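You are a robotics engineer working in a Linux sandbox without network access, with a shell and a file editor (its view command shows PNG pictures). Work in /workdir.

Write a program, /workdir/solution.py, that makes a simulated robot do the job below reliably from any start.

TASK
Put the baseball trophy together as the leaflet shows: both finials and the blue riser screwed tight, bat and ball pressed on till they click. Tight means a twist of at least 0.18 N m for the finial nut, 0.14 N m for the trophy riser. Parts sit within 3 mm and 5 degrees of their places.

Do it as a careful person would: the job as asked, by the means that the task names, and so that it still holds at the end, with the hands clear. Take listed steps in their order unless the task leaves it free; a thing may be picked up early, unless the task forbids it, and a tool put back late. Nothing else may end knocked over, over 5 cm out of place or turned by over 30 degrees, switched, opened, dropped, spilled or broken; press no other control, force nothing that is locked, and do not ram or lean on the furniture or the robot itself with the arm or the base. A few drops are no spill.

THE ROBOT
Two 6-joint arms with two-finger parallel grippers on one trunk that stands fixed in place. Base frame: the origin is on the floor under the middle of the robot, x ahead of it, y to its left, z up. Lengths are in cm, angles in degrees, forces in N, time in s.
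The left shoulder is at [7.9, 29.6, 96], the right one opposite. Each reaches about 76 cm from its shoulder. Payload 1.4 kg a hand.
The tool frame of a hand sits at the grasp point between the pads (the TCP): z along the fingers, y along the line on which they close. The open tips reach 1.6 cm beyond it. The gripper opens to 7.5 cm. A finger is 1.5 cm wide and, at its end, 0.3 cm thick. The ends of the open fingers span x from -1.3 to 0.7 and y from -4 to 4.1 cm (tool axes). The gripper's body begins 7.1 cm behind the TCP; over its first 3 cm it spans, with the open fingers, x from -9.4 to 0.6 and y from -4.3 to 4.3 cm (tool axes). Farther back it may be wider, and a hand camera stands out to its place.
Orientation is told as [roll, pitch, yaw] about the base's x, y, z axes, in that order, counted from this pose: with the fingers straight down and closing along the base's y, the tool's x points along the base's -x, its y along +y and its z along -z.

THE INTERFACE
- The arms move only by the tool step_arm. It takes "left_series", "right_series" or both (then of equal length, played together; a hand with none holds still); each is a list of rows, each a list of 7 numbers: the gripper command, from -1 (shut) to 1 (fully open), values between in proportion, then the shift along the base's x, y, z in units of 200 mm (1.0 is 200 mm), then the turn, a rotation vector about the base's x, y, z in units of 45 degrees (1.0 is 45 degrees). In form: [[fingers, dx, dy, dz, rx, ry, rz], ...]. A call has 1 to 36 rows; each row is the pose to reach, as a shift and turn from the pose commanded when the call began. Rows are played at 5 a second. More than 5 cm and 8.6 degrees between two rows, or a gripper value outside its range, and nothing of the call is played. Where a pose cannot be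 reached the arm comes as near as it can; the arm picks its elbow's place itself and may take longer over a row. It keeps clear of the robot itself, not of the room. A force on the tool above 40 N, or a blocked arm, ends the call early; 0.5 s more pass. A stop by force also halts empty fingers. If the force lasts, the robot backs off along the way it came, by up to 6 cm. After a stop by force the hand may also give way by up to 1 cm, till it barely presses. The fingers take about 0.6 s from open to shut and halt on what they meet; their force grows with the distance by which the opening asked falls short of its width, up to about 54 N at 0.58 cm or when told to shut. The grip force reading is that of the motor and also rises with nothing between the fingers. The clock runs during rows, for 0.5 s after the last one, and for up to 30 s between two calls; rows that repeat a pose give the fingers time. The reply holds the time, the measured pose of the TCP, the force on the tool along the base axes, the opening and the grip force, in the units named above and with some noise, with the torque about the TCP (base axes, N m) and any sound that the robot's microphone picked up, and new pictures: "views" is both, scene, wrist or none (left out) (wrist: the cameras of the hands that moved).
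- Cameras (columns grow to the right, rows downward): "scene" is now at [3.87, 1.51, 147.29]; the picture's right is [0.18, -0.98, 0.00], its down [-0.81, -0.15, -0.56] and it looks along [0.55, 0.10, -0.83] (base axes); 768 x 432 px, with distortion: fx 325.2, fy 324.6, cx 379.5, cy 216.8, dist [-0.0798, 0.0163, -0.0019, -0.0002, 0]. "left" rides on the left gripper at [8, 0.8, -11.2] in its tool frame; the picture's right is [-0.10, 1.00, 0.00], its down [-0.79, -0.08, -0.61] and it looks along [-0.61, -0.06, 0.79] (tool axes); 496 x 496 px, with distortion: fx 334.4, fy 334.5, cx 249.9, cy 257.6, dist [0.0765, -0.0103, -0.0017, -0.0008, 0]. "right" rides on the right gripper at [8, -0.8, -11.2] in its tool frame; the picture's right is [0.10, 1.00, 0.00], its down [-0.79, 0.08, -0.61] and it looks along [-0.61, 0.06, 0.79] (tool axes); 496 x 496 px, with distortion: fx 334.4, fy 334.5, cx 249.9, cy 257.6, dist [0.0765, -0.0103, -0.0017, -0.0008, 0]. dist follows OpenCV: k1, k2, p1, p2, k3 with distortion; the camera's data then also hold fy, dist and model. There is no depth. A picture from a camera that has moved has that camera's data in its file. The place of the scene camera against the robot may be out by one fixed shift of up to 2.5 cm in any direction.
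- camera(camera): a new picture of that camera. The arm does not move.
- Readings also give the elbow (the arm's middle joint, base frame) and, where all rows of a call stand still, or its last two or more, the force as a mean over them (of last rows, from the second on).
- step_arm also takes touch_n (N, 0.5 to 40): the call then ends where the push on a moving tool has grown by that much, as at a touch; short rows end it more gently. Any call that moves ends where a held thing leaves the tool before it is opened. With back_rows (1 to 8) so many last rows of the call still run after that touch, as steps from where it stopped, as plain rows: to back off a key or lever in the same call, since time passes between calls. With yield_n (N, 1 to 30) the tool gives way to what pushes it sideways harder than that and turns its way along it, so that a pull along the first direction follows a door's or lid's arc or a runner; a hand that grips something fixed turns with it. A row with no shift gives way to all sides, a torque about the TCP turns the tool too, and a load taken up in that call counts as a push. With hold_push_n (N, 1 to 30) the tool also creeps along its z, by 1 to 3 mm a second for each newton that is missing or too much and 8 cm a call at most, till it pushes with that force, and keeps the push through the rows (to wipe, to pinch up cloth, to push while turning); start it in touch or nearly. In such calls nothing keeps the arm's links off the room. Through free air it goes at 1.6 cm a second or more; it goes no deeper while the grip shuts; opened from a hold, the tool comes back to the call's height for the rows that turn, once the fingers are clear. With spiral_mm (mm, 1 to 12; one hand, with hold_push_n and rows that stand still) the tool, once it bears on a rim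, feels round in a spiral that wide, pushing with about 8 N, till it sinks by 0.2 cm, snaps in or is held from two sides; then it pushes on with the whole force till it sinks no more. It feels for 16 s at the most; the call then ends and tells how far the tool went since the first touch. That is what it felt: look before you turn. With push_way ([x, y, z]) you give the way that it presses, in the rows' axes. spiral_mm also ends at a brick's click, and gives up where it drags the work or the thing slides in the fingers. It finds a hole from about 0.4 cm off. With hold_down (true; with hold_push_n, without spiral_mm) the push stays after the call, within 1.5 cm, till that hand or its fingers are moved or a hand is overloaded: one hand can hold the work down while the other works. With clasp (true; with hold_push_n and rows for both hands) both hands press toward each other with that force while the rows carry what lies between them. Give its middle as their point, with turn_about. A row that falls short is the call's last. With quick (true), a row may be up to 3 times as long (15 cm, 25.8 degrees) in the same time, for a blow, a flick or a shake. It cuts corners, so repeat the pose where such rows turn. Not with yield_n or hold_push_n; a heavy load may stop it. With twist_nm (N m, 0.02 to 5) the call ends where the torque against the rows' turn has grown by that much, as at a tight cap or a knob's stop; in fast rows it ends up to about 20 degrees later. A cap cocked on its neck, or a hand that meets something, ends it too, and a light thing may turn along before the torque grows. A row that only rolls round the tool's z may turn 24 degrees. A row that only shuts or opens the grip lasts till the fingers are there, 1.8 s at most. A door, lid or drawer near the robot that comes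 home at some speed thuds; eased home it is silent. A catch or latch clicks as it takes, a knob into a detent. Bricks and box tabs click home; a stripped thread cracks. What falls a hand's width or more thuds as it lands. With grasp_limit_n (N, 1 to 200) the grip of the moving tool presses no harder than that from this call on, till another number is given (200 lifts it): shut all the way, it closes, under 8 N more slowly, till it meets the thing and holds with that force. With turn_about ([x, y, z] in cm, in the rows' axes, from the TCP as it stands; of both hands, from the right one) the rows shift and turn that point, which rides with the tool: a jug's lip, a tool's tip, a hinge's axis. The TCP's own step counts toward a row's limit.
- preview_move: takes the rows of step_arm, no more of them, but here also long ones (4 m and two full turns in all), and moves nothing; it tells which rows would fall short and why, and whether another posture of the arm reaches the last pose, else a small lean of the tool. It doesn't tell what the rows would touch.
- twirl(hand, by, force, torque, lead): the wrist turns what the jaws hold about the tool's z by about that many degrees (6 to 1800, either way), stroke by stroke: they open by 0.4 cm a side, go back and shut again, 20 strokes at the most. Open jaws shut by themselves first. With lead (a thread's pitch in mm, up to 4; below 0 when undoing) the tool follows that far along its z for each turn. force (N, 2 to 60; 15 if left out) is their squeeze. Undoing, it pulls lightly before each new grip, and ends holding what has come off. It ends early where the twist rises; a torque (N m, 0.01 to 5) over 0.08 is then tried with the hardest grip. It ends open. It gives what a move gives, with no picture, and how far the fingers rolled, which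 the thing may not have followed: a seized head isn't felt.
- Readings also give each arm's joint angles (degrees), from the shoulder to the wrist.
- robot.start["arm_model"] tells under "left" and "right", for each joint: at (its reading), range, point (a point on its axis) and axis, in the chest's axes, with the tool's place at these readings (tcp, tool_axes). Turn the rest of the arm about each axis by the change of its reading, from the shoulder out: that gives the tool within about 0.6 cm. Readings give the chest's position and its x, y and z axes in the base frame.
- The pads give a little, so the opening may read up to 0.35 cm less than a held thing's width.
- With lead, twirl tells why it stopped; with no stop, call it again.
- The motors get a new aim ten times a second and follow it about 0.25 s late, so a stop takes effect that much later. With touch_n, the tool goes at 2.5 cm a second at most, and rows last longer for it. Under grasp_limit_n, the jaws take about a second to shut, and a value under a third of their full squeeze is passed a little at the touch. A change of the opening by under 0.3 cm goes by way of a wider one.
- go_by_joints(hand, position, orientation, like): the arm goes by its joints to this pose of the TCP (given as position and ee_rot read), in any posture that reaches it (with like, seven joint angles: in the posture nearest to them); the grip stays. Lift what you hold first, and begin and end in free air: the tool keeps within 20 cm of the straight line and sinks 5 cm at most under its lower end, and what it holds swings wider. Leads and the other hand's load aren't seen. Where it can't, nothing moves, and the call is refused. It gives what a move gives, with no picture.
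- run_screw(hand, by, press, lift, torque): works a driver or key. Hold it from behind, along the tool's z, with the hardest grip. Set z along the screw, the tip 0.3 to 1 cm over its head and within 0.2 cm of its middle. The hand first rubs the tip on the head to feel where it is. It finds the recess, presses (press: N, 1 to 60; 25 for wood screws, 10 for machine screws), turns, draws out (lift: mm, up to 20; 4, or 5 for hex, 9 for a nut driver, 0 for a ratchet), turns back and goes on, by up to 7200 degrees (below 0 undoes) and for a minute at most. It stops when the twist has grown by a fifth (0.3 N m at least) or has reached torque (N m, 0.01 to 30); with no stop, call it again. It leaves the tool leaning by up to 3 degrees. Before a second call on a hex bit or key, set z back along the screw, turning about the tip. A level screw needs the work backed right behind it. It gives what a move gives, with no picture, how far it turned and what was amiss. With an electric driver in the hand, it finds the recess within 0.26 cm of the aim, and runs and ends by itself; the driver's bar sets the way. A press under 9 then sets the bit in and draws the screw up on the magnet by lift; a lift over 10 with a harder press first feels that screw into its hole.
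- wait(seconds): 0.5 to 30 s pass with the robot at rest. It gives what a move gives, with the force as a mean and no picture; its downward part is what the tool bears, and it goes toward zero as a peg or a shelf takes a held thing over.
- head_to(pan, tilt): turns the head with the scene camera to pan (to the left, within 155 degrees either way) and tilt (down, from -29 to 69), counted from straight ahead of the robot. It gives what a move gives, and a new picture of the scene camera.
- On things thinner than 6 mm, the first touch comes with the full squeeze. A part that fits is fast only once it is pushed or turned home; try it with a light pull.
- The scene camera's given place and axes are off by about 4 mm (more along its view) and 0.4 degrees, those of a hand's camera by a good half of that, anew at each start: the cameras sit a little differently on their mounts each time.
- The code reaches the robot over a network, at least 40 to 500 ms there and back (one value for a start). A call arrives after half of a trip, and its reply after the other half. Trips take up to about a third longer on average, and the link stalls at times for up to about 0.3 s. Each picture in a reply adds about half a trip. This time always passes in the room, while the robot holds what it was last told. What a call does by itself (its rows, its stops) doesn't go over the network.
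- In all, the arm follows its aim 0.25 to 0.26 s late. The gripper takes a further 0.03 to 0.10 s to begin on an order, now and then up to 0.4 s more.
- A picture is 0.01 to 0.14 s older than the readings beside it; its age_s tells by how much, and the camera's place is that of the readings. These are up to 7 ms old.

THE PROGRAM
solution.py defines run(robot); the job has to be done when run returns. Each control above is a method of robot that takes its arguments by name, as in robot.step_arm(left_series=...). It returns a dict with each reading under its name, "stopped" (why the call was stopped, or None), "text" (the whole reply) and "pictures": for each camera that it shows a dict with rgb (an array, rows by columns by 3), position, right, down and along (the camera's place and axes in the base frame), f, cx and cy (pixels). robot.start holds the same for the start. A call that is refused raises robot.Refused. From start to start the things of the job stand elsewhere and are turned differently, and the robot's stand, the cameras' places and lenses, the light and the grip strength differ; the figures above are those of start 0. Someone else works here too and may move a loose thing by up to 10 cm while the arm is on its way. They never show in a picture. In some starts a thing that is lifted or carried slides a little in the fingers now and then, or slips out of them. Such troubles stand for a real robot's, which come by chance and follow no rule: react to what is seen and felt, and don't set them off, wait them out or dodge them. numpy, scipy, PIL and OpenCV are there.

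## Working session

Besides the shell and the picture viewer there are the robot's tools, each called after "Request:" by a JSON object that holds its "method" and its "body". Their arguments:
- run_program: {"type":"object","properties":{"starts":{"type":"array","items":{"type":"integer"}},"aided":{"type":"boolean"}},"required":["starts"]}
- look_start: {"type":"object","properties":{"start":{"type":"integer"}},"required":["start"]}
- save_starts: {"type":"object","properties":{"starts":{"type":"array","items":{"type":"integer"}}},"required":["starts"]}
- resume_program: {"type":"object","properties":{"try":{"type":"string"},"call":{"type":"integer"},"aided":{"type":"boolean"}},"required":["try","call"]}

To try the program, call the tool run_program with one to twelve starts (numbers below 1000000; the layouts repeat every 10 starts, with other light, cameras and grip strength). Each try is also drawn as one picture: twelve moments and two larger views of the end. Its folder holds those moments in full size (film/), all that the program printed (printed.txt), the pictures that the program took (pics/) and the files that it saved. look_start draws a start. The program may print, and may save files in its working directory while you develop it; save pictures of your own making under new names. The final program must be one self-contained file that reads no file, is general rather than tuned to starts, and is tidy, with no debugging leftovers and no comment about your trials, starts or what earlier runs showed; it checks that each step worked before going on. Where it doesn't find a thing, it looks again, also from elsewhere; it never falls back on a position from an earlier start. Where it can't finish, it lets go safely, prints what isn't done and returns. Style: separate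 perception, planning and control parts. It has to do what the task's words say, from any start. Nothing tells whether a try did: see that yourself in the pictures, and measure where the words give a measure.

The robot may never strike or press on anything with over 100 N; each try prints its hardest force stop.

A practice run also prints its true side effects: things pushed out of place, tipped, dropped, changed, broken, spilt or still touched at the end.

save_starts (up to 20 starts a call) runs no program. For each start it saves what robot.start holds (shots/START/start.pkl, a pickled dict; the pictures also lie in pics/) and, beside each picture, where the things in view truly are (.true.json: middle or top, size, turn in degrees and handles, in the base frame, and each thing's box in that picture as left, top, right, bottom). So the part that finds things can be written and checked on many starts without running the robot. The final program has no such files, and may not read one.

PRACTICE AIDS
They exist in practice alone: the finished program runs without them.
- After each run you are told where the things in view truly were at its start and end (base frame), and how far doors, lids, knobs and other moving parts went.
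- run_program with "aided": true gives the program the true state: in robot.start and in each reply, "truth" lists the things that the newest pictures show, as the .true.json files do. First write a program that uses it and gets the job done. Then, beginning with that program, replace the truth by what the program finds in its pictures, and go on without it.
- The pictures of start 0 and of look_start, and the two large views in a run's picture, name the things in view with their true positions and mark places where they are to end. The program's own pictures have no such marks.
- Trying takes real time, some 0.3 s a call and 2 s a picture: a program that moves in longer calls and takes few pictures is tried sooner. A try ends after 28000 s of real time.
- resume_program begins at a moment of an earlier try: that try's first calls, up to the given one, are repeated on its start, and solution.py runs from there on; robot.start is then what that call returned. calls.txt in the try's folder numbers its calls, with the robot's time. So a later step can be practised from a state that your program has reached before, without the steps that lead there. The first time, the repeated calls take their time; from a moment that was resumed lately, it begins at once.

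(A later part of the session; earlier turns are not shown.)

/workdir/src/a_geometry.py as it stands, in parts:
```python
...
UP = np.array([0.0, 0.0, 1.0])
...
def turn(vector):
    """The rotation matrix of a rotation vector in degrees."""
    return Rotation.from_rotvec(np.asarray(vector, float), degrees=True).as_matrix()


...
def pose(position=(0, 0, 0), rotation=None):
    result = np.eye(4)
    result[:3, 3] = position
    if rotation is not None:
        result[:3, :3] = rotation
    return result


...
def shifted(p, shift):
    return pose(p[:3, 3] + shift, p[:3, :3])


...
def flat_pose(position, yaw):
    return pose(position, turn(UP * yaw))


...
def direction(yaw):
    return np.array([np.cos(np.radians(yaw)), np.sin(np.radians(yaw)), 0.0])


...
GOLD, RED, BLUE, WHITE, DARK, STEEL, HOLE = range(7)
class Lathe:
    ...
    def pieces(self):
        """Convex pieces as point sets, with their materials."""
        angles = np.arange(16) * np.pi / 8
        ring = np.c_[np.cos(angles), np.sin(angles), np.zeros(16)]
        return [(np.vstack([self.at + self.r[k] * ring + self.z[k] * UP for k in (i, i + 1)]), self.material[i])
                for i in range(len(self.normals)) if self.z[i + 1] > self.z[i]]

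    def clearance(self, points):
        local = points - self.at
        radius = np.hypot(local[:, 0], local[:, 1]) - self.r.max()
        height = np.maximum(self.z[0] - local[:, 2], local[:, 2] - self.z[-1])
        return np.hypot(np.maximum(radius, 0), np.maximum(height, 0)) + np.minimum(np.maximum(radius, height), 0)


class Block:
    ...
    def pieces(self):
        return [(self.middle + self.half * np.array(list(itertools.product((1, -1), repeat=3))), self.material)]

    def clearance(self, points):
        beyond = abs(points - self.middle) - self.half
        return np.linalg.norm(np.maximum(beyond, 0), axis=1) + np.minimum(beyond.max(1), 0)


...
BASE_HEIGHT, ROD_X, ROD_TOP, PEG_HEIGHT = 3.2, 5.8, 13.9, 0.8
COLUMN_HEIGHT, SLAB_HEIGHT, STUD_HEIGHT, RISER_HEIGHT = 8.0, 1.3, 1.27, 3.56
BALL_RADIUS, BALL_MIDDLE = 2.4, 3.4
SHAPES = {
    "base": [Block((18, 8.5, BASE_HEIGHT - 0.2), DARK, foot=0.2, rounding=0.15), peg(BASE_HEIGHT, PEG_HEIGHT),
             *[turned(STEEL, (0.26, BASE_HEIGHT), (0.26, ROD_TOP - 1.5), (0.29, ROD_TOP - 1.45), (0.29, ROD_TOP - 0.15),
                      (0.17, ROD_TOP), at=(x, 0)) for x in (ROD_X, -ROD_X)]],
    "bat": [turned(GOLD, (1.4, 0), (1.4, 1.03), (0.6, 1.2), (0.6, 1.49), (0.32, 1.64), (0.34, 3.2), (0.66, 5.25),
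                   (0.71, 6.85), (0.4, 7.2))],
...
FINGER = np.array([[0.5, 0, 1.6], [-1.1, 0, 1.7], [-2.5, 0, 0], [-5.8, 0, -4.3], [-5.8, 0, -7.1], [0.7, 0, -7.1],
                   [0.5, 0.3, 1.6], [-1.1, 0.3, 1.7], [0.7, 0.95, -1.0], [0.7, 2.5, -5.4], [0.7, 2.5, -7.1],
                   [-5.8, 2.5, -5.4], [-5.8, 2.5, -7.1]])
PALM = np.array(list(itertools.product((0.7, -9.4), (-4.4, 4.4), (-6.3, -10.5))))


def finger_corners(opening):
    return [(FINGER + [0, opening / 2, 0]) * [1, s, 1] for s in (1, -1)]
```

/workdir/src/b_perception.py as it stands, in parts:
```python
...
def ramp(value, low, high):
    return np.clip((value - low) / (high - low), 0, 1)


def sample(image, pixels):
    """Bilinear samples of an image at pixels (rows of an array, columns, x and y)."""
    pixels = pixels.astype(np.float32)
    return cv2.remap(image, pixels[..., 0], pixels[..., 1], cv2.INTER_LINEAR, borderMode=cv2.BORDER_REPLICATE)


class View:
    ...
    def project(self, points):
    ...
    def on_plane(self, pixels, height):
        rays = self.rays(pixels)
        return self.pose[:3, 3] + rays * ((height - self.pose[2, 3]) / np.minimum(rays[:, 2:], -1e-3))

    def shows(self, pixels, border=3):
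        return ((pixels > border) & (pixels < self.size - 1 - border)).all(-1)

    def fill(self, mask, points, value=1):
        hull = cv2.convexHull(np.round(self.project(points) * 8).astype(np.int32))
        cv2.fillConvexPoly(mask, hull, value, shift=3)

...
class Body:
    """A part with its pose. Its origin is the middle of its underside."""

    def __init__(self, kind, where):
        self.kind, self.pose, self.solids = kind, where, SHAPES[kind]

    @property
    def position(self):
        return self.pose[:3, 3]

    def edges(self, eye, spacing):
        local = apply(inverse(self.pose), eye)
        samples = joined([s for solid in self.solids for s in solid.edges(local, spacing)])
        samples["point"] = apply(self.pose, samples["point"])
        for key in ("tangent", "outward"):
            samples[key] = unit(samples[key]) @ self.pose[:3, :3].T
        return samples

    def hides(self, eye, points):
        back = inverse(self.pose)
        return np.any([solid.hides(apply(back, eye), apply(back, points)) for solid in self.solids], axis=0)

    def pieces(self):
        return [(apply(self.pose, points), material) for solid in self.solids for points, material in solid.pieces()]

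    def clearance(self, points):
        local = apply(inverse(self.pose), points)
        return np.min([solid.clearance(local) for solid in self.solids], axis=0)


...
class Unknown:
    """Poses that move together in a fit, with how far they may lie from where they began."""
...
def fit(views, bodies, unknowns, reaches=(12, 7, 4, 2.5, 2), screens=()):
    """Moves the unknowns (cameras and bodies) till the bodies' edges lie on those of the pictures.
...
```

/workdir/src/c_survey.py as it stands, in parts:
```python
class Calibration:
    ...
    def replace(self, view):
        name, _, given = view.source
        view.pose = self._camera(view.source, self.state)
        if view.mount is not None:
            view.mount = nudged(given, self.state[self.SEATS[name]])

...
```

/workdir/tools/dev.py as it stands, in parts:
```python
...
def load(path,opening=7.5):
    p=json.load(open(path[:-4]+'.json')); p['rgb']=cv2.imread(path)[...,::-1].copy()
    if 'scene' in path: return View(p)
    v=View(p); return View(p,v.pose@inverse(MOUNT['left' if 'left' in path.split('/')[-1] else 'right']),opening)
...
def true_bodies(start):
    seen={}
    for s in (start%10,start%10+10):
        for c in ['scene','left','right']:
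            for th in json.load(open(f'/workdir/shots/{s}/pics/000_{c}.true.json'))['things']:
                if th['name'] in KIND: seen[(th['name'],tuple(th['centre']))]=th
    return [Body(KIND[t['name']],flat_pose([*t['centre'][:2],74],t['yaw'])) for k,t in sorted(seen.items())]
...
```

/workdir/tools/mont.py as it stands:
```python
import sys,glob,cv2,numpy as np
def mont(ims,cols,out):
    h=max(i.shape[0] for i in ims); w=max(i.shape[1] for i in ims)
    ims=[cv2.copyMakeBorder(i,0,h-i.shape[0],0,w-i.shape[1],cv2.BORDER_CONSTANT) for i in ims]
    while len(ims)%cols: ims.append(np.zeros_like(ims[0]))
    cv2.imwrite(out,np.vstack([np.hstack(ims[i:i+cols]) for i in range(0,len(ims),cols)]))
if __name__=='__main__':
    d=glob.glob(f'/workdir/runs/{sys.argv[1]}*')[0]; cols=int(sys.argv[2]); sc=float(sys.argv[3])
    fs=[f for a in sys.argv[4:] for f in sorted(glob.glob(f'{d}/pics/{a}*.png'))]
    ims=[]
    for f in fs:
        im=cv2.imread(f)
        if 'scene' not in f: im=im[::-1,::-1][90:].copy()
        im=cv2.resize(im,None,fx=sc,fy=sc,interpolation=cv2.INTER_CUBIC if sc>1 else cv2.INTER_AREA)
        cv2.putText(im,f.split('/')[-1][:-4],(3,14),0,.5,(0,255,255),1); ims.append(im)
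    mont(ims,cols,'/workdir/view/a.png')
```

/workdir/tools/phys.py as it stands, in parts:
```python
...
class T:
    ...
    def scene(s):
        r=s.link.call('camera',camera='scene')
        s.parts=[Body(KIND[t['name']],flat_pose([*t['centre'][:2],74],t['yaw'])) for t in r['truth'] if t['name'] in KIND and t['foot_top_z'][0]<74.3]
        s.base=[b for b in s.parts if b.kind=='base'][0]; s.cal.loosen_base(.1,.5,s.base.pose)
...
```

View /workdir/view/a.png

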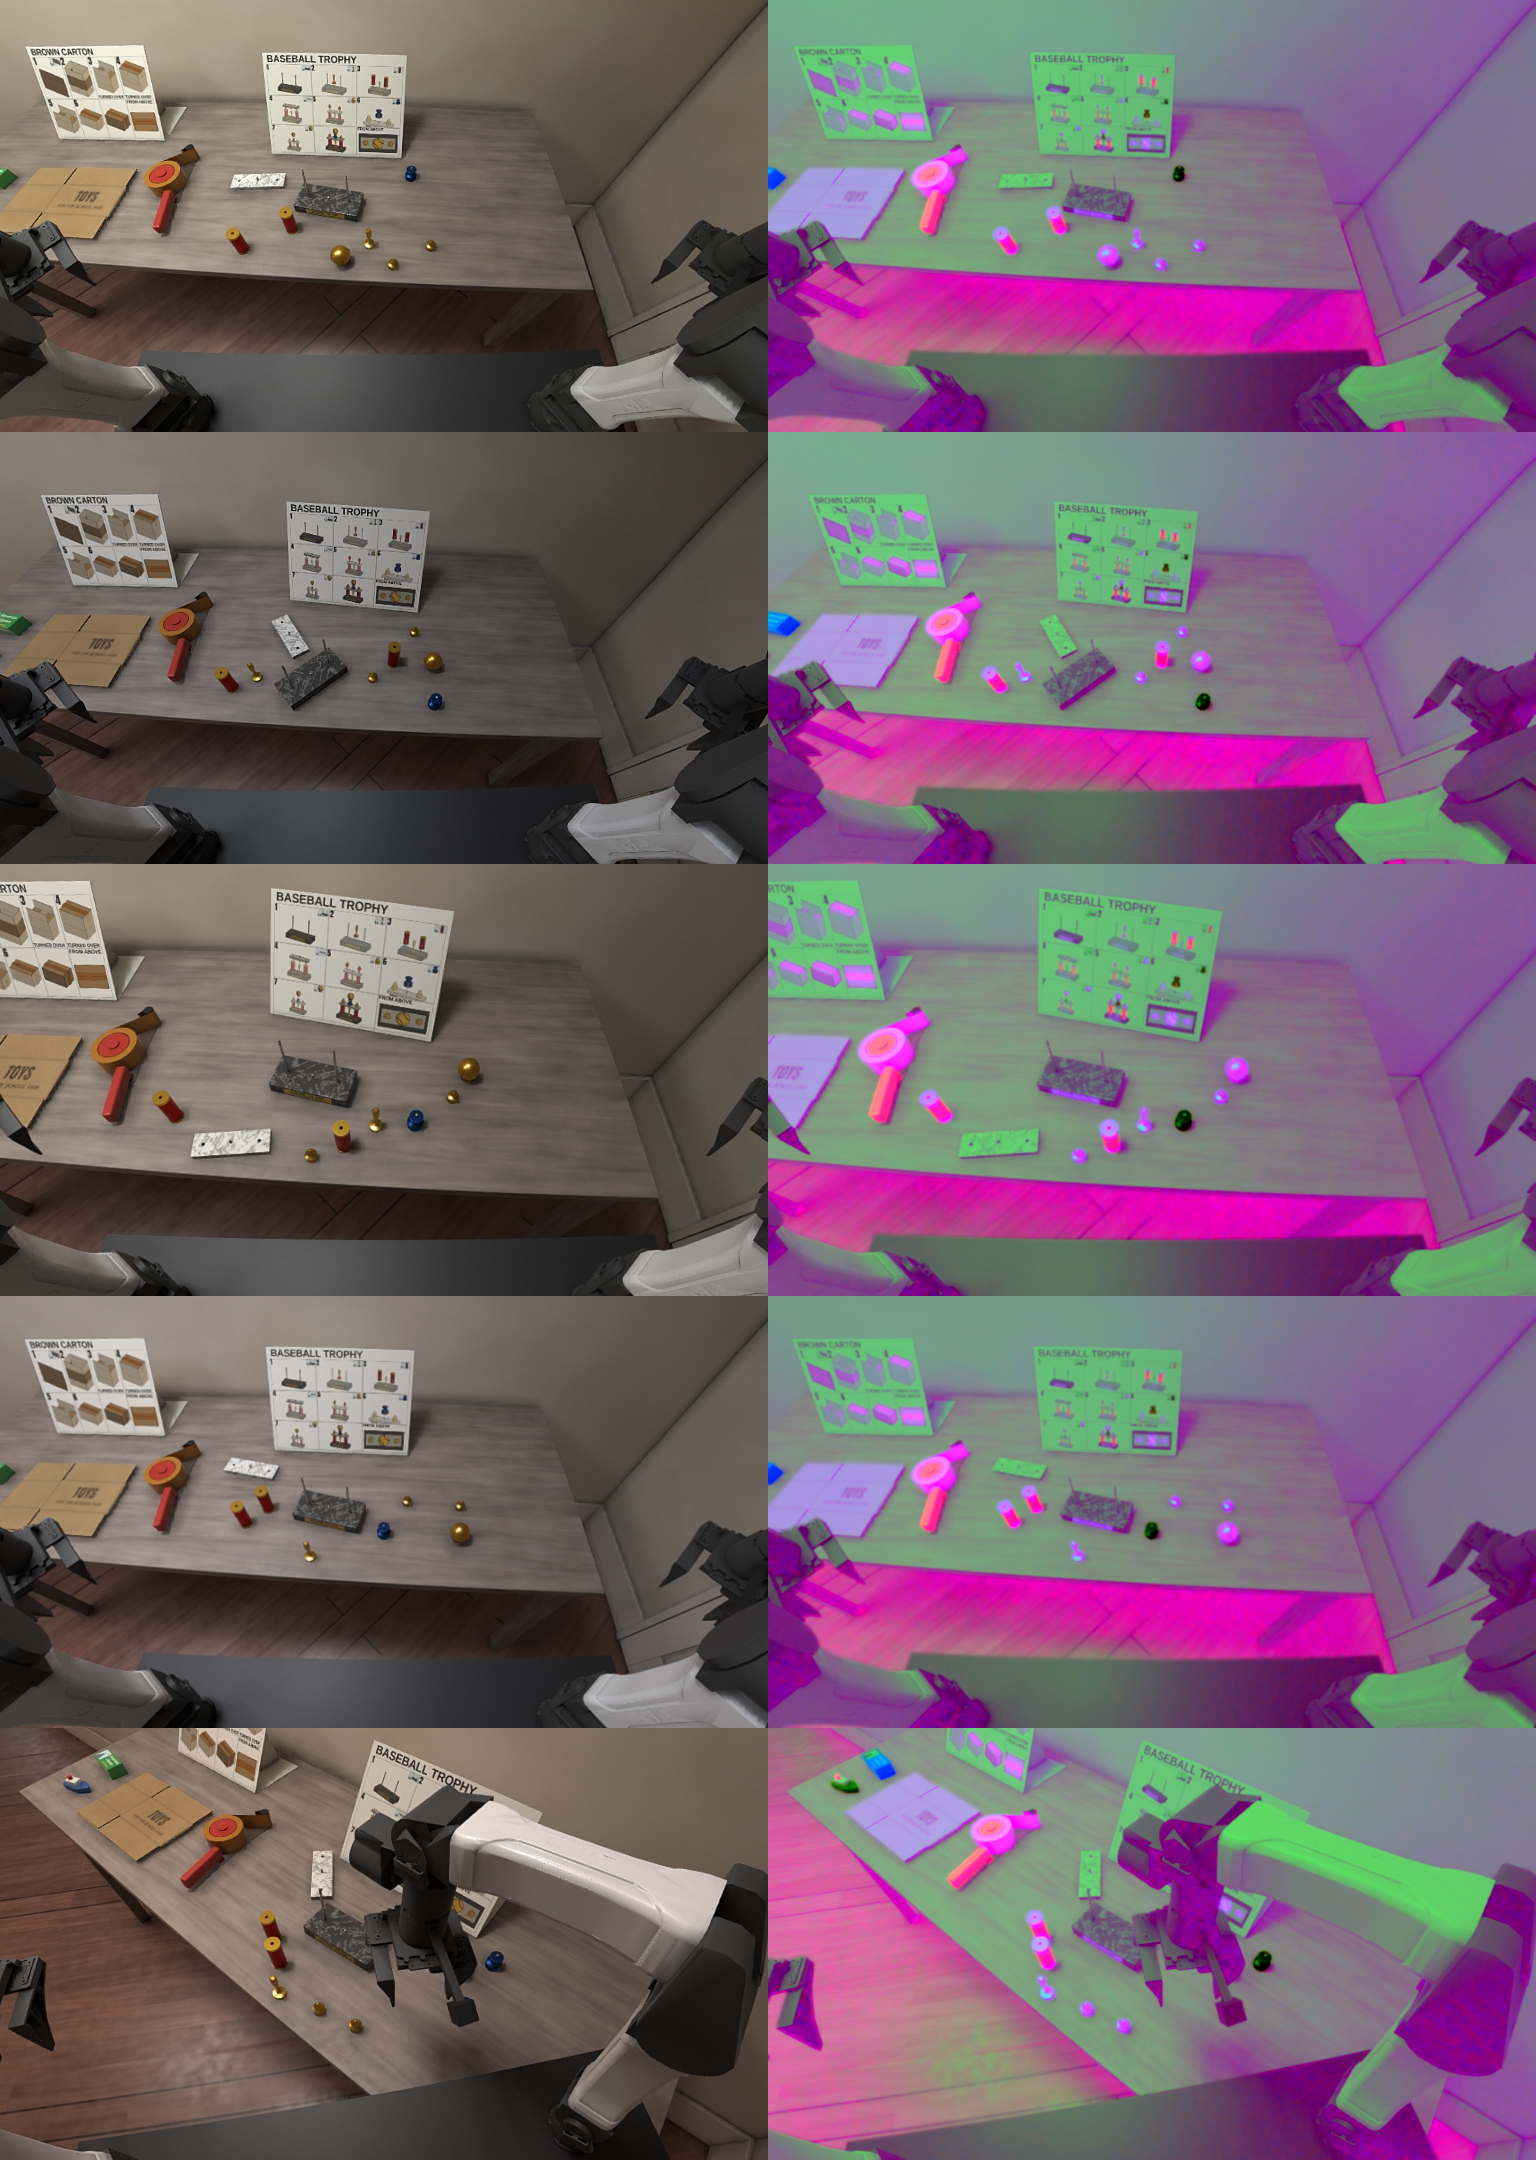

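```bash
cd /workdir; python3 - <<'E'
import re
p='src/a_geometry.py'; s=open(p).read()
s=s.replace('''    def clearance(self, points):
        local = points - self.at
        radius = np.hypot(local[:, 0], local[:, 1]) - self.r.max()
        height = np.maximum(self.z[0] - local[:, 2], local[:, 2] - self.z[-1])
        return np.hypot(np.maximum(radius, 0), np.maximum(height, 0)) + np.minimum(np.maximum(radius, height), 0)
''','''    def clearance(self, points):
        """The distance to the solid, with whatever lies under an overhang counted as part of it."""
        local = points - self.at
        beside = np.maximum(np.hypot(local[:, :1], local[:, 1:2]) - self.r, 0)
        beyond = np.maximum(np.maximum(local[:, 2:] - self.z, self.z[0] - local[:, 2:]), 0)
        return np.hypot(beside, beyond).min(1)
''')
s=s.replace('''        beyond = abs(points - self.middle) - self.half
        return np.linalg.norm(np.maximum(beyond, 0), axis=1) + np.minimum(beyond.max(1), 0)
''','''        return np.linalg.norm(np.maximum(abs(points - self.middle) - self.half, 0), axis=1)
''')
s=s.replace("8.0, 1.3, 1.27, 3.56","8.0, 1.4, 1.2, 3.56")
s=s.replace('''PALM = np.array(list(itertools.product((0.7, -9.4), (-4.4, 4.4), (-6.3, -10.5))))

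''','''PALM = np.array(list(itertools.product((0.7, -9.4), (-4.4, 4.4), (-6.3, -10.5))))
CAMERA = np.array([[x, y, z] for x, z in ((9.7, -9.8), (6.3, -12.5), (11.1, -11.7), (7.7, -14.3)) for y in (-3, 3)])
CAMERA_STALK = np.array(list(itertools.product((0.7, 7.0), (-1.0, 1.0), (-9.5, -13.0))))

''')
s+='''

def skin(corners, spacing):
    """Points that cover the surface of a convex piece."""
    points = []
    for triangle in corners[ConvexHull(corners).simplices]:
        n = 1 + int(np.linalg.norm(triangle - np.roll(triangle, 1, 0), axis=1).max() / spacing)
        points.append(np.array([(i, j, n - i - j) for i in range(n + 1) for j in range(n + 1 - i)]) / n @ triangle)
    points = np.vstack([corners, *points])
    thinned = np.unique(np.round(points / spacing), axis=0, return_index=True)[1]
    return points[np.union1d(thinned, np.arange(len(corners)))]


FINGER_SKIN = skin(FINGER, 1.1)
WRIST_SKIN = np.vstack([skin(corners, 1.8) for corners in (PALM, CAMERA, CAMERA_STALK)])


def hand_points(opening):
    finger = FINGER_SKIN + [0, opening / 2, 0]
    return np.vstack([finger, finger * [1, -1, 1], WRIST_SKIN])
'''
open(p,'w').write(s)

p='src/b_perception.py'; s=open(p).read()
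s=s.replace('''    @property
    def position(self):
        return self.pose[:3, 3]

''','''    @property
    def position(self):
        return self.pose[:3, 3]

    @property
    def axis(self):
        return self.pose[:3, 2]

    def upright(self):
        return self.axis[2] > 0.85

    def corners(self):
        return np.vstack([points for points, _ in self.pieces()])

    def middle(self):
        corners = self.corners()
        return (corners.min(0) + corners.max(0)) / 2

''')
open(p,'w').write(s)
E
cat > src/c_survey.py.new <<'E'


# ======================================================================================
# Perception: finding the table and the parts on it
# ======================================================================================

CELL = 0.5
GRID = np.stack(np.meshgrid(np.arange(12, 104, CELL), np.arange(-72, 72, CELL), [0.0], indexing="ij"), -1)[:, :, 0]
LYING = {"bat": (97, 1.52), "column": (90, 1.7), "finial": (90, 1.22), "riser": (92, 1.76), "ball": (74, 1.35)}


def disc(radius):
    return cv2.getStructuringElement(cv2.MORPH_ELLIPSE, (2 * int(radius) + 1,) * 2)


def opened(mask, radius):
    return cv2.morphologyEx(mask.astype(np.uint8), cv2.MORPH_OPEN, disc(radius)) > 0


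def on_grid(image, points):
    """The values of a map of the table under some points."""
    cells = np.round((points[..., :2] - GRID[0, 0, :2]) / CELL).astype(int)
    return image[np.clip(cells[..., 0], 0, GRID.shape[0] - 1), np.clip(cells[..., 1], 0, GRID.shape[1] - 1)]


def lying_pose(kind, position, yaw):
    tilt, height = LYING[kind]
    return pose(position + UP * height, turn(UP * yaw) @ turn([0, tilt, 0]))


class Survey:
    """What one picture tells of the table: which pixels look like its wood, and where parts lie on it."""

    def __init__(self, view, table):
        self.view, self.table = view, table
        pixels = view.project(GRID[50:120:2, 80:210:2] + UP * table).reshape(-1, 2)
        pixels = pixels[view.shows(pixels)].astype(int)
        pixels = pixels[view.hand[pixels[:, 1], pixels[:, 0]] == 0]
        if len(pixels) < 50:
            pixels = np.argwhere(view.hand == 0)[::50, ::-1]
        warm, yellow, light = (cv2.GaussianBlur(image - np.median(image[pixels[:, 1], pixels[:, 0]]), (0, 0), 0.8)
                               for image in (view.warm, view.yellow, view.light))
        tint = np.hypot(warm, 0.8 * yellow)
        plain = ((tint < 0.1) & (light > -0.45) & (light < 0.35)).astype(np.float32)
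        light = light - cv2.blur(light * plain, (81, 81)) / (cv2.blur(plain, (81, 81)) + 0.02)
        clear = (view.hand == 0).astype(np.float32)
        self.wood = clear * (1 - ramp(tint, 0.08, 0.16)) * (1 - ramp(abs(light), 0.2, 0.36))
        self.bright = clear * ramp(light, 0.18, 0.45) * (1 - ramp(tint, 0.2, 0.35))
        self.dark = clear * ramp(-cv2.blur(light, (3, 3)), 0.08, 0.35) * (1 - ramp(tint, 0.3, 0.45))
        self.foreign = np.maximum(ramp(tint + 0.2 * np.minimum(light, 0), 0.14, 0.26) * clear, self.bright)
        self.colours = {m: clear * cv2.morphologyEx(view.likeness[m], cv2.MORPH_CLOSE, disc(1)) for m in (GOLD, RED, BLUE)}

    def from_above(self, image, height=0.0):
        pixels = self.view.project(GRID + UP * (self.table + height))
        return sample(image.astype(np.float32), pixels) * self.view.shows(pixels, 0)

    def covered(self, bodies, margin=0):
        mask = np.zeros(self.wood.shape, np.uint8)
        for body in bodies:
            for points, _ in body.pieces():
                self.view.fill(mask, points)
        return cv2.dilate(mask, disc(margin)) > 0

    def blocks(self, kind, known=(), count=3):
        """Guesses at the base or the slab: a patch of its shade and size with bare table round it."""
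        block = SHAPES[kind][0]
        top, gap = block.middle[2] + block.half[2], 0.5 + 1.2 * block.half[2]
        unexplained = ~self.covered(known, 1)
        shade = self.from_above(np.where(unexplained, self.dark if kind == "base" else self.bright, 0.3), top)
        wood = self.from_above(np.where(unexplained, self.wood, 0.6), top)
        steps = np.arange(-28, 29) * CELL
        near = np.stack(np.meshgrid(steps, steps, [0.0], indexing="ij"), -1)[:, :, 0]
        yaws, scores = np.arange(0, 180, 7.5), []
        for yaw in yaws:
            beyond = (abs(near @ turn(UP * yaw)) - block.half)[..., :2].max(-1)
            inside, ring = ((mask / mask.sum()).astype(np.float32) for mask in (beyond < 0, abs(beyond - gap - 0.7) < 0.7))
            scores.append(cv2.filter2D(shade, -1, inside) * np.sqrt(np.maximum(cv2.filter2D(wood, -1, ring), 0)))
        best, way, guesses = np.max(scores, 0), np.argmax(scores, 0), []
        for _ in range(count):
            cell = np.unravel_index(best.argmax(), best.shape)
            guesses.append((float(best[cell]), Body(kind, flat_pose(GRID[cell] + UP * self.table, yaws[way[cell]]))))
            best[np.linalg.norm(GRID - GRID[cell], axis=-1) < 5] = 0
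        return [guess for guess in guesses if guess[0] > 0.35]

    def _template(self, body):
        """A picture of the body by materials, and the pixel where it begins."""
        pixels = self.view.project(body.corners())
        corner = np.floor(pixels.min(0)).astype(int) - 4
        labels = np.zeros((np.ceil(pixels.max(0)).astype(int) + 5 - corner)[::-1] * 3, np.uint8)
        eye = self.view.pose[:3, 3]
        for points, material in sorted(body.pieces(), key=lambda piece: -np.linalg.norm(piece[0].mean(0) - eye)):
            outline = cv2.convexHull(np.round((self.view.project(points) - corner) * 3 + 1).astype(np.int32))
            cv2.fillConvexPoly(labels, outline, material + 1)
        return labels[1::3, 1::3], corner

    def _match(self, body, box, unexplained):
        """Lays the body where it suits the colours round a box best. Returns the area that it explains, and how well."""
        labels, corner = self._template(body)
        size = np.array(labels.shape[::-1])
        low = np.maximum(np.minimum(box[:2] - 8, box[:2] + box[2:] + 8 - size), 0)
        high = np.minimum(np.maximum(box[:2] + box[2:] + 8, box[:2] - 8 + size), self.view.size)
        if (high - low < size).any():
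            return 0.0, 0.0, body
        window = np.s_[low[1]:high[1], low[0]:high[0]]

        def total(image, mask):
            return cv2.matchTemplate((image[window] * unexplained[window]).astype(np.float32),
                                     mask.astype(np.float32), cv2.TM_CCORR)

        shape = (labels > 0).astype(np.uint8)
        ring = cv2.dilate(shape, disc(3)) - cv2.dilate(shape, disc(1))
        coloured = (labels > 0) & (labels <= BLUE + 1)
        alike = sum(total(self.colours[m], labels == m + 1) for m in self.colours if (labels == m + 1).any())
        free, foreign = total(np.ones_like(self.wood), coloured), total(self.foreign, ring)
        gain = 1.8 * alike - 0.8 * free - 0.3 * foreign
        at = np.unravel_index(gain.argmax(), gain.shape)
        quality = alike[at] / max(free[at], 0.6 * coloured.sum()) * (1 - foreign[at] / ring.sum())
        middle = body.middle()
        moved = self.view.on_plane([self.view.project(middle) + low + at[::-1] - corner], middle[2])[0]
        return float(gain[at]), float(quality), Body(body.kind, shifted(body.pose, moved - middle))

    def small_parts(self, known, lying=()):
        """The coloured parts that the picture shows, best first, with how well each suits. Kinds in lying may lie."""
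        unexplained = ~self.covered(known, 1)
        blobs = (np.max(list(self.colours.values()), 0) > 0.45) & unexplained
        _, _, boxes, centres = cv2.connectedComponentsWithStats(blobs.astype(np.uint8))
        found = []
        for box, centre in zip(boxes[1:], centres[1:]):
            spot = self.view.on_plane([centre], self.table + 2)[0] - UP * 2
            scale = (self.view.focal[0] / np.linalg.norm(spot - self.view.pose[:3, 3])) ** 2
            if not 1.2 < box[4] / scale < 110 or not (20 < spot[0] < 90 and abs(spot[1]) < 66):
                continue
            shapes = [Body(kind, pose(spot)) for kind in LYING]
            shapes += [Body(kind, lying_pose(kind, spot, yaw)) for kind in lying for yaw in range(0, 360, 15)]
            for _ in range(3):
                matches = [self._match(body, box[:4], unexplained) for body in shapes]
                gain, quality, body = max(matches, key=lambda match: match[0] * (1 if match[2].upright() else 0.9))
                if gain < 1.0 * scale:
                    break
                unexplained &= ~self.covered([body], 1)
                found.append((quality, body))
        return sorted(found, key=lambda entry: -entry[0])


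class Ground:
    """Maps of the table: how far each cell is from its rim, from low things and from tall ones that are no parts."""

    LOW, TALL = 7.0, 30.0

    def __init__(self, survey, bodies):
        ours = survey.from_above(survey.covered(bodies, 2)) > 0.5
        shaded = cv2.dilate(ours.astype(np.uint8), disc(2.5 / CELL)) > 0
        foreign = (survey.from_above(survey.foreign) > 0.5) & ~ours
        wood = opened((survey.from_above(survey.wood) > 0.5) | shaded & ~foreign, 1.5 / CELL)
        labels, _ = ndimage.label(wood)
        top = np.isin(labels, [on_grid(labels, body.position) for body in bodies]) & wood
        self.rim = ndimage.distance_transform_edt(np.pad(top, 1))[1:-1, 1:-1] * CELL
        behind_edge = np.maximum.accumulate(top, axis=0)
        things = opened(foreign & behind_edge, 0.5 / CELL)
        paper = opened(cv2.blur(survey.from_above(survey.bright) * ~ours, (9, 9)) > 0.4, 3 / CELL) & behind_edge
        self.low, self.tall = (ndimage.distance_transform_edt(~mask) * CELL for mask in (things | paper, paper))
E
python3 - <<'E'
old=open('/workdir/src/c_survey.py').read(); new=open('/workdir/src/c_survey.py.new').read()
open('/workdir/src/c_survey.py','w').write(new+old)
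E
rm src/c_survey.py.new
cat > tools/sv.py <<'E'
exec(open('/workdir/tools/dev.py').read())
NEED={'bat':1,'column':2,'finial':2,'riser':1,'ball':1}
fs=[(s,sorted(glob.glob(f'/workdir/runs/021_start{s}/pics/*scene.png'))[-1]) for s in (20,21,22,23,25,26,27,28)]+[(s,f'/workdir/shots/{s}/pics/000_scene.png') for s in (4,9,24,29)]
if len(sys.argv)>1: fs=[(s,f) for s in (20,21,22,23,25,26,27,28) for f in sorted(glob.glob(f'/workdir/runs/021_start{s}/pics/*scene.png'))[1:3]]+[(s,f'/workdir/shots/{s}/pics/000_scene.png') for s in range(20)]
ims=[]
for s,f in fs:
    t=time.time(); v=load(f); S=Survey(v,74.); T=true_bodies(s); out=[]; known=[]
    def err(b):
        c=min([x for x in T if x.kind==b.kind],key=lambda x:np.linalg.norm(x.position-b.position)); return np.linalg.norm(c.position-b.position)
    for k in ('base','slab'):
        G=S.blocks(k,known); r=[]
        for sc,b in G:
            sup=fit([v],[b],[Unknown([b],[1.5,1.5,.01,.01,.01,8])],reaches=(6,4,2.5,2),screens=known)[v,b][0]; r.append((sc*sup,b)); out.append(f'{k} {sc:.2f}/{sup:.2f} e{err(b):.1f}')
        if r: known.append(max(r,key=lambda x:x[0])[1])
    P=S.small_parts(known); good=[q for q,b in P if err(b)<4]; bad=[(b.kind,round(q,2),b.position[:2].round()) for q,b in P if err(b)>=4 and q>.2]
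    G=Ground(S,known+[b for q,b in P if err(b)<4])
    print(s,f[-14:-10],f'{time.time()-t:.1f}s','; '.join(out),'| good',len(good),np.round(good[-3:],2),'bad',bad)
    im=np.dstack([S.from_above(v.rgb[...,c]) for c in (2,1,0)]); m=im.copy(); m[G.rim>0,1]+=60; m[G.low==0]=(0,0,255); m[G.tall==0]=(255,0,0)
    ims.append(np.clip(np.vstack([m,im])[::-1,::-1],0,255).astype(np.uint8))
mont(ims[:12],6,'/workdir/view/a.png')
E
timeout 300 python3 tools/sv.py
```

```text
20 /012 1.7s base 0.90/0.29 e95.9; base 0.83/0.92 e1.8; base 0.80/0.25 e68.7; slab 0.78/0.92 e2.0; slab 0.76/0.46 e20.1; slab 0.74/0.35 e37.8 | good 7 [0.67 0.6  0.52] bad [('finial', 0.66, array([85.,  0.])), ('finial', 0.37, array([71., 63.])), ('finial', 0.24, array([76., 66.]))]
21 /012 1.1s base 0.81/0.87 e2.0; base 0.81/0.29 e44.9; base 0.77/0.27 e39.9; slab 0.80/0.86 e2.4; slab 0.63/0.41 e35.7; slab 0.60/0.41 e30.5 | good 7 [0.66 0.64 0.62] bad [('finial', 0.74, array([ 79., -21.]))]
22 /010 1.2s base 0.84/0.96 e2.3; base 0.76/0.20 e22.8; base 0.76/0.36 e65.9; slab 0.86/0.96 e2.5; slab 0.75/0.45 e20.9; slab 0.71/0.31 e25.9 | good 7 [0.65 0.59 0.57] bad [('finial', 0.63, array([76., -5.])), ('ball', 0.32, array([61., 58.])), ('finial', 0.23, array([71., 62.]))]
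23 /012 1.4s base 0.78/0.88 e1.8; base 0.78/0.22 e28.9; base 0.77/0.22 e32.8; slab 0.79/0.87 e1.8; slab 0.65/0.44 e17.2; slab 0.63/0.29 e22.0 | good 6 [0.67 0.67 0.6 ] bad [('finial', 0.7, array([ 74., -19.])), ('bat', 0.38, array([34.,  1.])), ('ball', 0.35, array([58., 45.])), ('ball', 0.3, array([65., 46.]))]
25 /012 1.5s base 0.85/0.88 e0.6; base 0.77/0.25 e23.6; base 0.77/0.27 e29.2; slab 0.76/0.95 e0.5; slab 0.63/0.36 e20.2; slab 0.61/0.49 e26.3 | good 6 [0.65 0.58 0.58] bad [('finial', 0.65, array([ 71., -28.])), ('ball', 0.39, array([56., 41.])), ('finial', 0.28, array([65., 45.]))]
26 /010 1.5s base 0.85/0.93 e1.7; base 0.77/0.24 e27.2; base 0.76/0.22 e26.6; slab 0.80/0.87 e1.8; slab 0.76/0.27 e82.6; slab 0.74/0.45 e62.3 | good 7 [0.65 0.61 0.6 ] bad [('finial', 0.72, array([74., -6.])), ('ball', 0.38, array([67., 62.])), ('ball', 0.25, array([61., 60.]))]
27 /012 1.3s base 0.95/0.93 e1.5; base 0.75/0.31 e60.0; base 0.74/0.30 e66.5; slab 0.76/0.92 e1.4; slab 0.74/0.45 e44.5; slab 0.70/0.44 e27.4 | good 7 [0.65 0.54 0.51] bad [('finial', 0.61, array([ 83., -10.])), ('ball', 0.35, array([65., 51.])), ('column', 0.29, array([57., 51.])), ('finial', 0.27, array([75., 55.]))]
28 /012 1.5s base 0.92/0.91 e1.0; base 0.78/0.11 e95.5; base 0.76/0.26 e62.8; slab 0.82/0.89 e0.8; slab 0.73/0.36 e32.4; slab 0.69/0.44 e16.1 | good 4 [0.66 0.66 0.66] bad [('finial', 0.63, array([83., -1.])), ('finial', 0.35, array([70., 61.])), ('finial', 0.27, array([76., 64.]))]
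4 /000 1.2s base 0.76/0.21 e79.3; base 0.76/0.01 e42.9; base 0.75/0.23 e50.7; slab 0.81/0.93 e1.0; slab 0.73/0.22 e72.1; slab 0.68/0.32 e38.9 | good 6 [0.69 0.6  0.6 ] bad [('finial', 0.64, array([ 58., -30.]))]
9 /000 1.6s base 0.87/0.78 e0.8; base 0.74/0.41 e81.4; base 0.73/0.27 e64.7; slab 0.81/0.91 e0.9; slab 0.73/0.42 e51.2; slab 0.70/0.39 e33.5 | good 6 [0.63 0.57 0.56] bad [('finial', 0.65, array([85., -8.])), ('ball', 0.33, array([67., 60.])), ('finial', 0.24, array([76., 57.]))]
24 /000 1.1s base 0.84/0.16 e42.9; base 0.83/0.90 e1.7; base 0.80/0.16 e59.5; slab 0.76/0.95 e1.9; slab 0.68/0.27 e72.6; slab 0.64/0.33 e55.9 | good 6 [0.6  0.56 0.53] bad [('finial', 0.66, array([ 42., -23.])), ('finial', 0.57, array([ 40., -24.]))]
29 /000 1.1s base 0.87/0.37 e80.0; base 0.78/0.29 e77.7; base 0.76/0.31 e41.0; slab 0.80/0.42 e35.6; slab 0.75/0.41 e57.4; slab 0.72/0.33 e40.8 | good 7 [0.66 0.64 0.61] bad [('finial', 0.68, array([86., -8.])), ('column', 0.29, array([60., 54.])), ('finial', 0.22, array([68., 60.]))]
```

View /workdir/view/a.png

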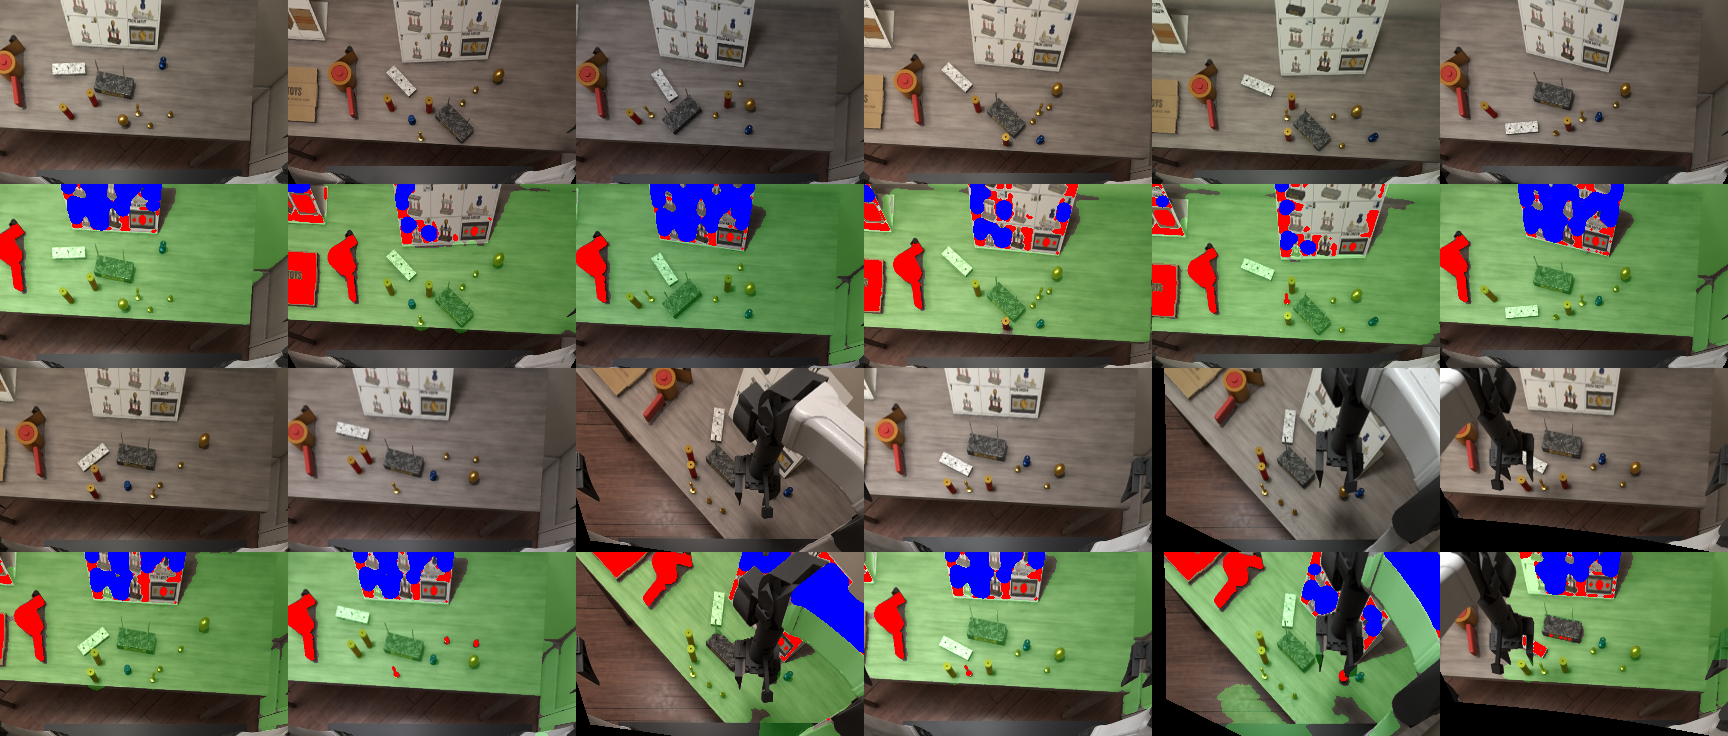

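```bash
cd /workdir; cat > /tmp/c.py <<'E'
exec(open('/workdir/tools/dev.py').read())
ims=[]
for s,box in ((28,(220,170,260,110)),(25,(330,190,260,110)),(23,(330,200,260,110))):
    v=load(sorted(glob.glob(f'/workdir/runs/021_start{s}/pics/*scene.png'))[-1]); S=Survey(v,74.)
    x,y,w,h=box
    for a in (v.rgb[...,::-1]*1.5,np.dstack([S.colours[BLUE],S.colours[GOLD],S.colours[RED]])*255):
        ims.append(cv2.resize(np.clip(a[y:y+h,x:x+w],0,255).astype(np.uint8),None,fx=3,fy=3,interpolation=cv2.INTER_NEAREST))
mont(ims,2,'/workdir/view/a.png')
E
timeout 100 python3 /tmp/c.py
```

```text
(no output)
```

View /workdir/view/a.png

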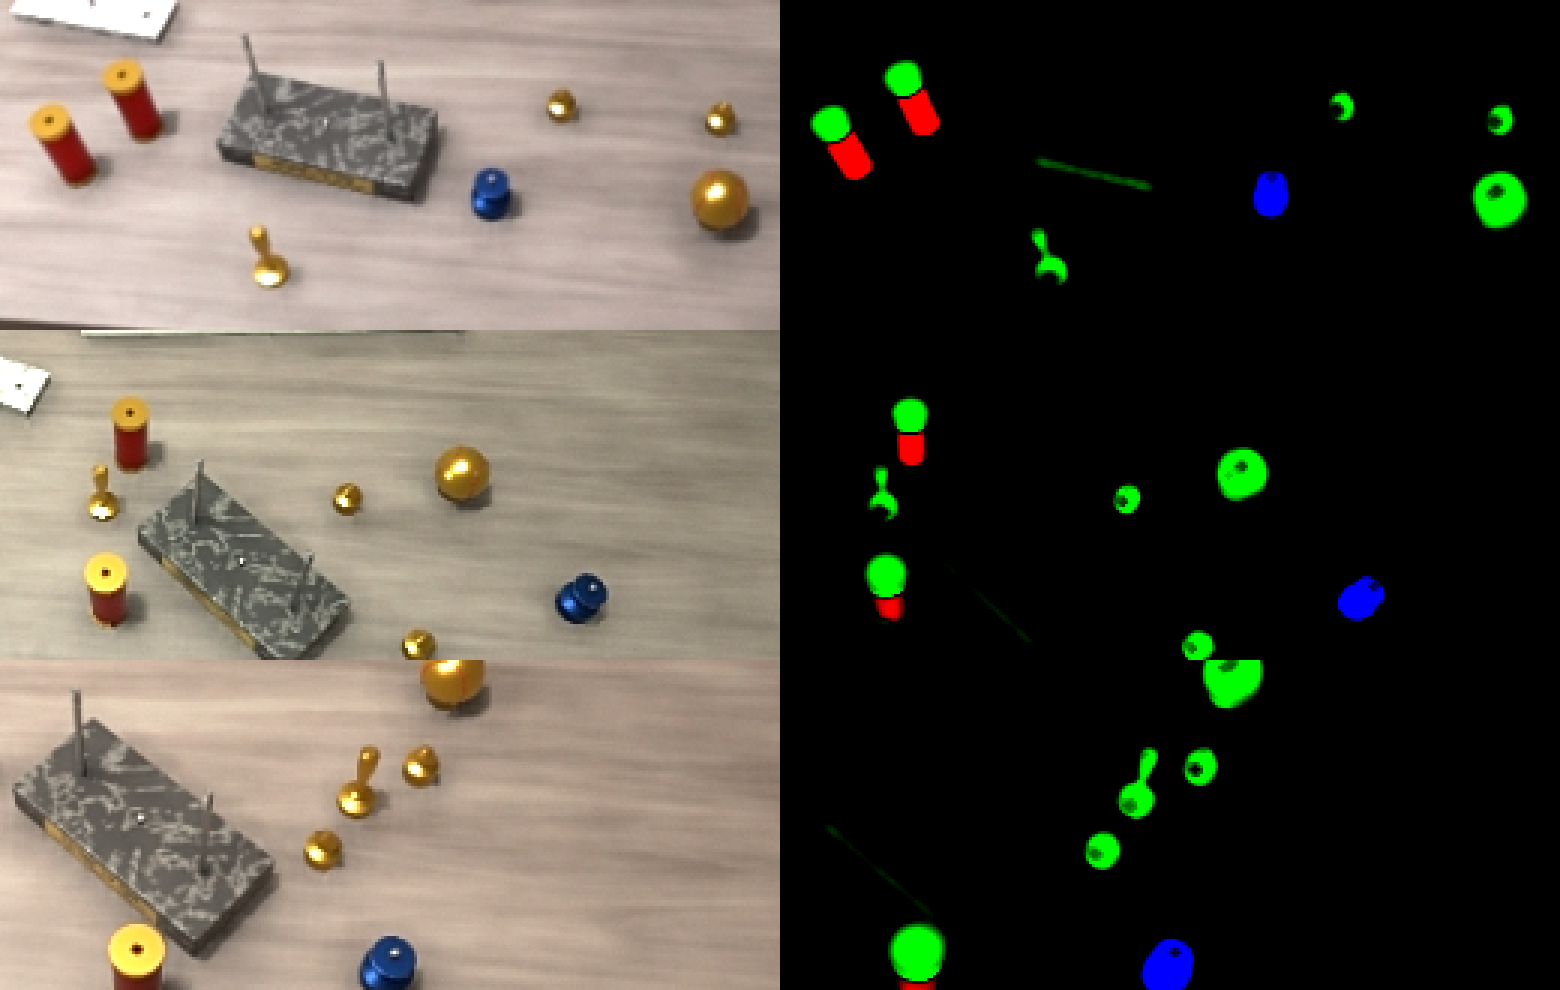

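```bash
cd /workdir; python3 - <<'E'
p='src/c_survey.py'; s=open(p).read()
s=s.replace('''        self.colours = {m: clear * cv2.morphologyEx(view.likeness[m], cv2.MORPH_CLOSE, disc(1)) for m in (GOLD, RED, BLUE)}
''','''        self.colours = {m: clear * cv2.morphologyEx(ramp(view.likeness[m], 0.05, 0.6), cv2.MORPH_CLOSE, disc(1))
                        for m in (GOLD, RED, BLUE)}
        glint = ramp(light, 0.2, 0.45) * cv2.dilate(self.colours[GOLD], disc(3)) * ramp(yellow, -0.25, -0.05)
        self.colours[GOLD] = np.maximum(self.colours[GOLD], clear * glint)
''')
s=s.replace('''            beyond = (abs(near @ turn(UP * yaw)) - block.half)[..., :2].max(-1)
            inside, ring = ((mask / mask.sum()).astype(np.float32) for mask in (beyond < 0, abs(beyond - gap - 0.7) < 0.7))
            scores.append(cv2.filter2D(shade, -1, inside) * np.sqrt(np.maximum(cv2.filter2D(wood, -1, ring), 0)))
''','''            local = near @ turn(UP * yaw)
            beyond = (abs(local) - block.half)[..., :2].max(-1)
            ring = abs(beyond - gap - 0.7) < 0.7
            halves = [mean_over(wood, ring & (side * local[..., 1] > 0)) for side in (1, -1)]
            scores.append(mean_over(shade, beyond < 0) * (np.minimum(*halves) + np.mean(halves, 0)) / 2)
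''')
s=s.replace('''def lying_pose(''','''def mean_over(image, mask):
    return cv2.filter2D(image, -1, (mask / mask.sum()).astype(np.float32))


def lying_pose(''')
s=s.replace("if guess[0] > 0.35]","if guess[0] > 0.25]")
s=s.replace('''                unexplained &= ~self.covered([body], 1)
                found.append((quality, body))
        return sorted(found, key=lambda entry: -entry[0])
''','''                unexplained &= ~self.covered([body], 1)
                found.append((quality, body))
        wood = np.where(unexplained, self.wood, 0.8)
        for k, (quality, body) in enumerate(found):
            around = [body.middle() + radius * direction(yaw) for radius in (4, 5, 6) for yaw in range(0, 360, 15)]
            found[k] = quality * ramp(sample(wood, self.view.project(np.array([around]))).mean(), 0.2, 0.5), body
        return sorted(found, key=lambda entry: -entry[0])
''')
s=s.replace('''        behind_edge = np.maximum.accumulate(top, axis=0)
        things = opened(foreign & behind_edge, 0.5 / CELL)
        paper = opened(cv2.blur(survey.from_above(survey.bright) * ~ours, (9, 9)) > 0.4, 3 / CELL) & behind_edge
        self.low, self.tall = (ndimage.distance_transform_edt(~mask) * CELL for mask in (things | paper, paper))
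''','''        covered = np.maximum.accumulate(opened(top, 4 / CELL), axis=0) & ~top
        large = covered & (cv2.dilate(opened(covered, 9 / CELL).astype(np.uint8), disc(4 / CELL)) > 0)
        things = opened(covered & foreign, 0.5 / CELL) | large
        self.low, self.tall = (ndimage.distance_transform_edt(~mask) * CELL for mask in (things, large))
''')
open(p,'w').write(s)
E
timeout 300 python3 tools/sv.py
```

```text
20 /012 2.4s base 0.81/0.23 e97.3; base 0.78/0.93 e1.8; base 0.58/0.38 e2.8; slab 0.76/0.93 e2.0; slab 0.65/0.43 e20.0; slab 0.50/0.32 e37.3 | good 7 [0.7  0.69 0.68] bad [('finial', np.float32(0.51), array([85.,  0.])), ('column', np.float32(0.26), array([58., 61.]))]
21 /012 2.1s base 0.70/0.83 e2.0; base 0.66/0.30 e46.5; base 0.61/0.32 e52.0; slab 0.80/0.86 e2.4; slab 0.51/0.48 e8.3; slab 0.48/0.29 e18.9 | good 7 [0.78 0.77 0.76] bad [('finial', np.float32(0.75), array([ 79., -21.]))]
22 /010 1.7s base 0.83/0.96 e2.3; base 0.69/0.13 e74.3; base 0.65/0.12 e95.6; slab 0.86/0.96 e2.5; slab 0.61/0.44 e20.2; slab 0.55/0.57 e6.3 | good 7 [0.73 0.72 0.7 ] bad [('finial', np.float32(0.42), array([76., -5.])), ('column', np.float32(0.24), array([53., 57.]))]
23 /012 1.4s base 0.72/0.76 e2.2; base 0.61/0.29 e74.8; base 0.57/0.07 e75.4; slab 0.78/0.88 e1.8; slab 0.53/0.43 e17.0; slab 0.52/0.53 e3.7 | good 7 [0.75 0.74 0.67] bad [('finial', np.float32(0.7), array([ 74., -19.]))]
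25 /012 1.3s base 0.74/0.87 e0.6; base 0.56/0.59 e5.4; base 0.53/0.25 e23.6; slab 0.76/0.95 e0.5; slab 0.52/0.36 e20.2; slab 0.46/0.56 e5.1 | good 7 [0.7  0.66 0.64] bad [('finial', np.float32(0.84), array([ 71., -28.]))]
26 /010 1.7s base 0.84/0.93 e1.7; base 0.57/0.28 e4.4; base 0.54/0.38 e5.1; slab 0.80/0.87 e1.8; slab 0.58/0.33 e45.4; slab 0.51/0.33 e78.9 | good 7 [0.75 0.75 0.71] bad [('finial', np.float32(0.42), array([74., -6.])), ('column', np.float32(0.25), array([53., 59.]))]
27 /012 2.0s base 0.95/0.93 e1.5; base 0.70/0.26 e76.7; base 0.62/0.32 e6.0; slab 0.70/0.92 e1.4; slab 0.60/0.44 e27.4; slab 0.58/0.45 e44.5 | good 7 [0.71 0.7  0.67] bad [('finial', np.float32(0.61), array([ 83., -10.]))]
28 /012 1.4s base 0.91/0.91 e1.0; base 0.74/0.11 e95.5; base 0.62/0.40 e4.5; slab 0.81/0.89 e0.8; slab 0.60/0.42 e15.9; slab 0.55/0.44 e32.8 | good 6 [0.69 0.6  0.6 ] bad [('finial', np.float32(0.64), array([83., -1.])), ('column', np.float32(0.27), array([58., 59.]))]
4 /000 1.3s base 0.59/0.01 e42.9; base 0.58/0.29 e53.2; base 0.56/0.17 e50.7; slab 0.79/0.93 e1.0; slab 0.50/0.58 e6.1; slab 0.45/0.65 e5.9 | good 6 [0.75 0.75 0.64] bad []
9 /000 1.4s base 0.87/0.78 e0.8; base 0.61/0.08 e90.5; base 0.57/0.39 e4.3; slab 0.79/0.91 e0.9; slab 0.60/0.35 e32.9; slab 0.53/0.48 e4.6 | good 7 [0.68 0.67 0.64] bad [('finial', np.float32(0.55), array([85., -8.])), ('column', np.float32(0.26), array([58., 53.]))]
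24 /000 1.3s base 0.75/0.49 e2.9; base 0.74/0.16 e42.5; base 0.65/0.05 e36.3; slab 0.74/0.95 e1.9; slab 0.49/0.56 e5.0; slab 0.48/0.73 e6.8 | good 7 [0.66 0.59 0.59] bad []
29 /000 1.4s base 0.74/0.66 e0.9; base 0.72/0.37 e80.0; base 0.63/0.15 e89.4; slab 0.65/0.40 e35.4; slab 0.46/0.29 e42.5; slab 0.45/0.41 e57.4 | good 7 [0.74 0.72 0.71] bad [('finial', np.float32(0.57), array([86., -8.]))]
```

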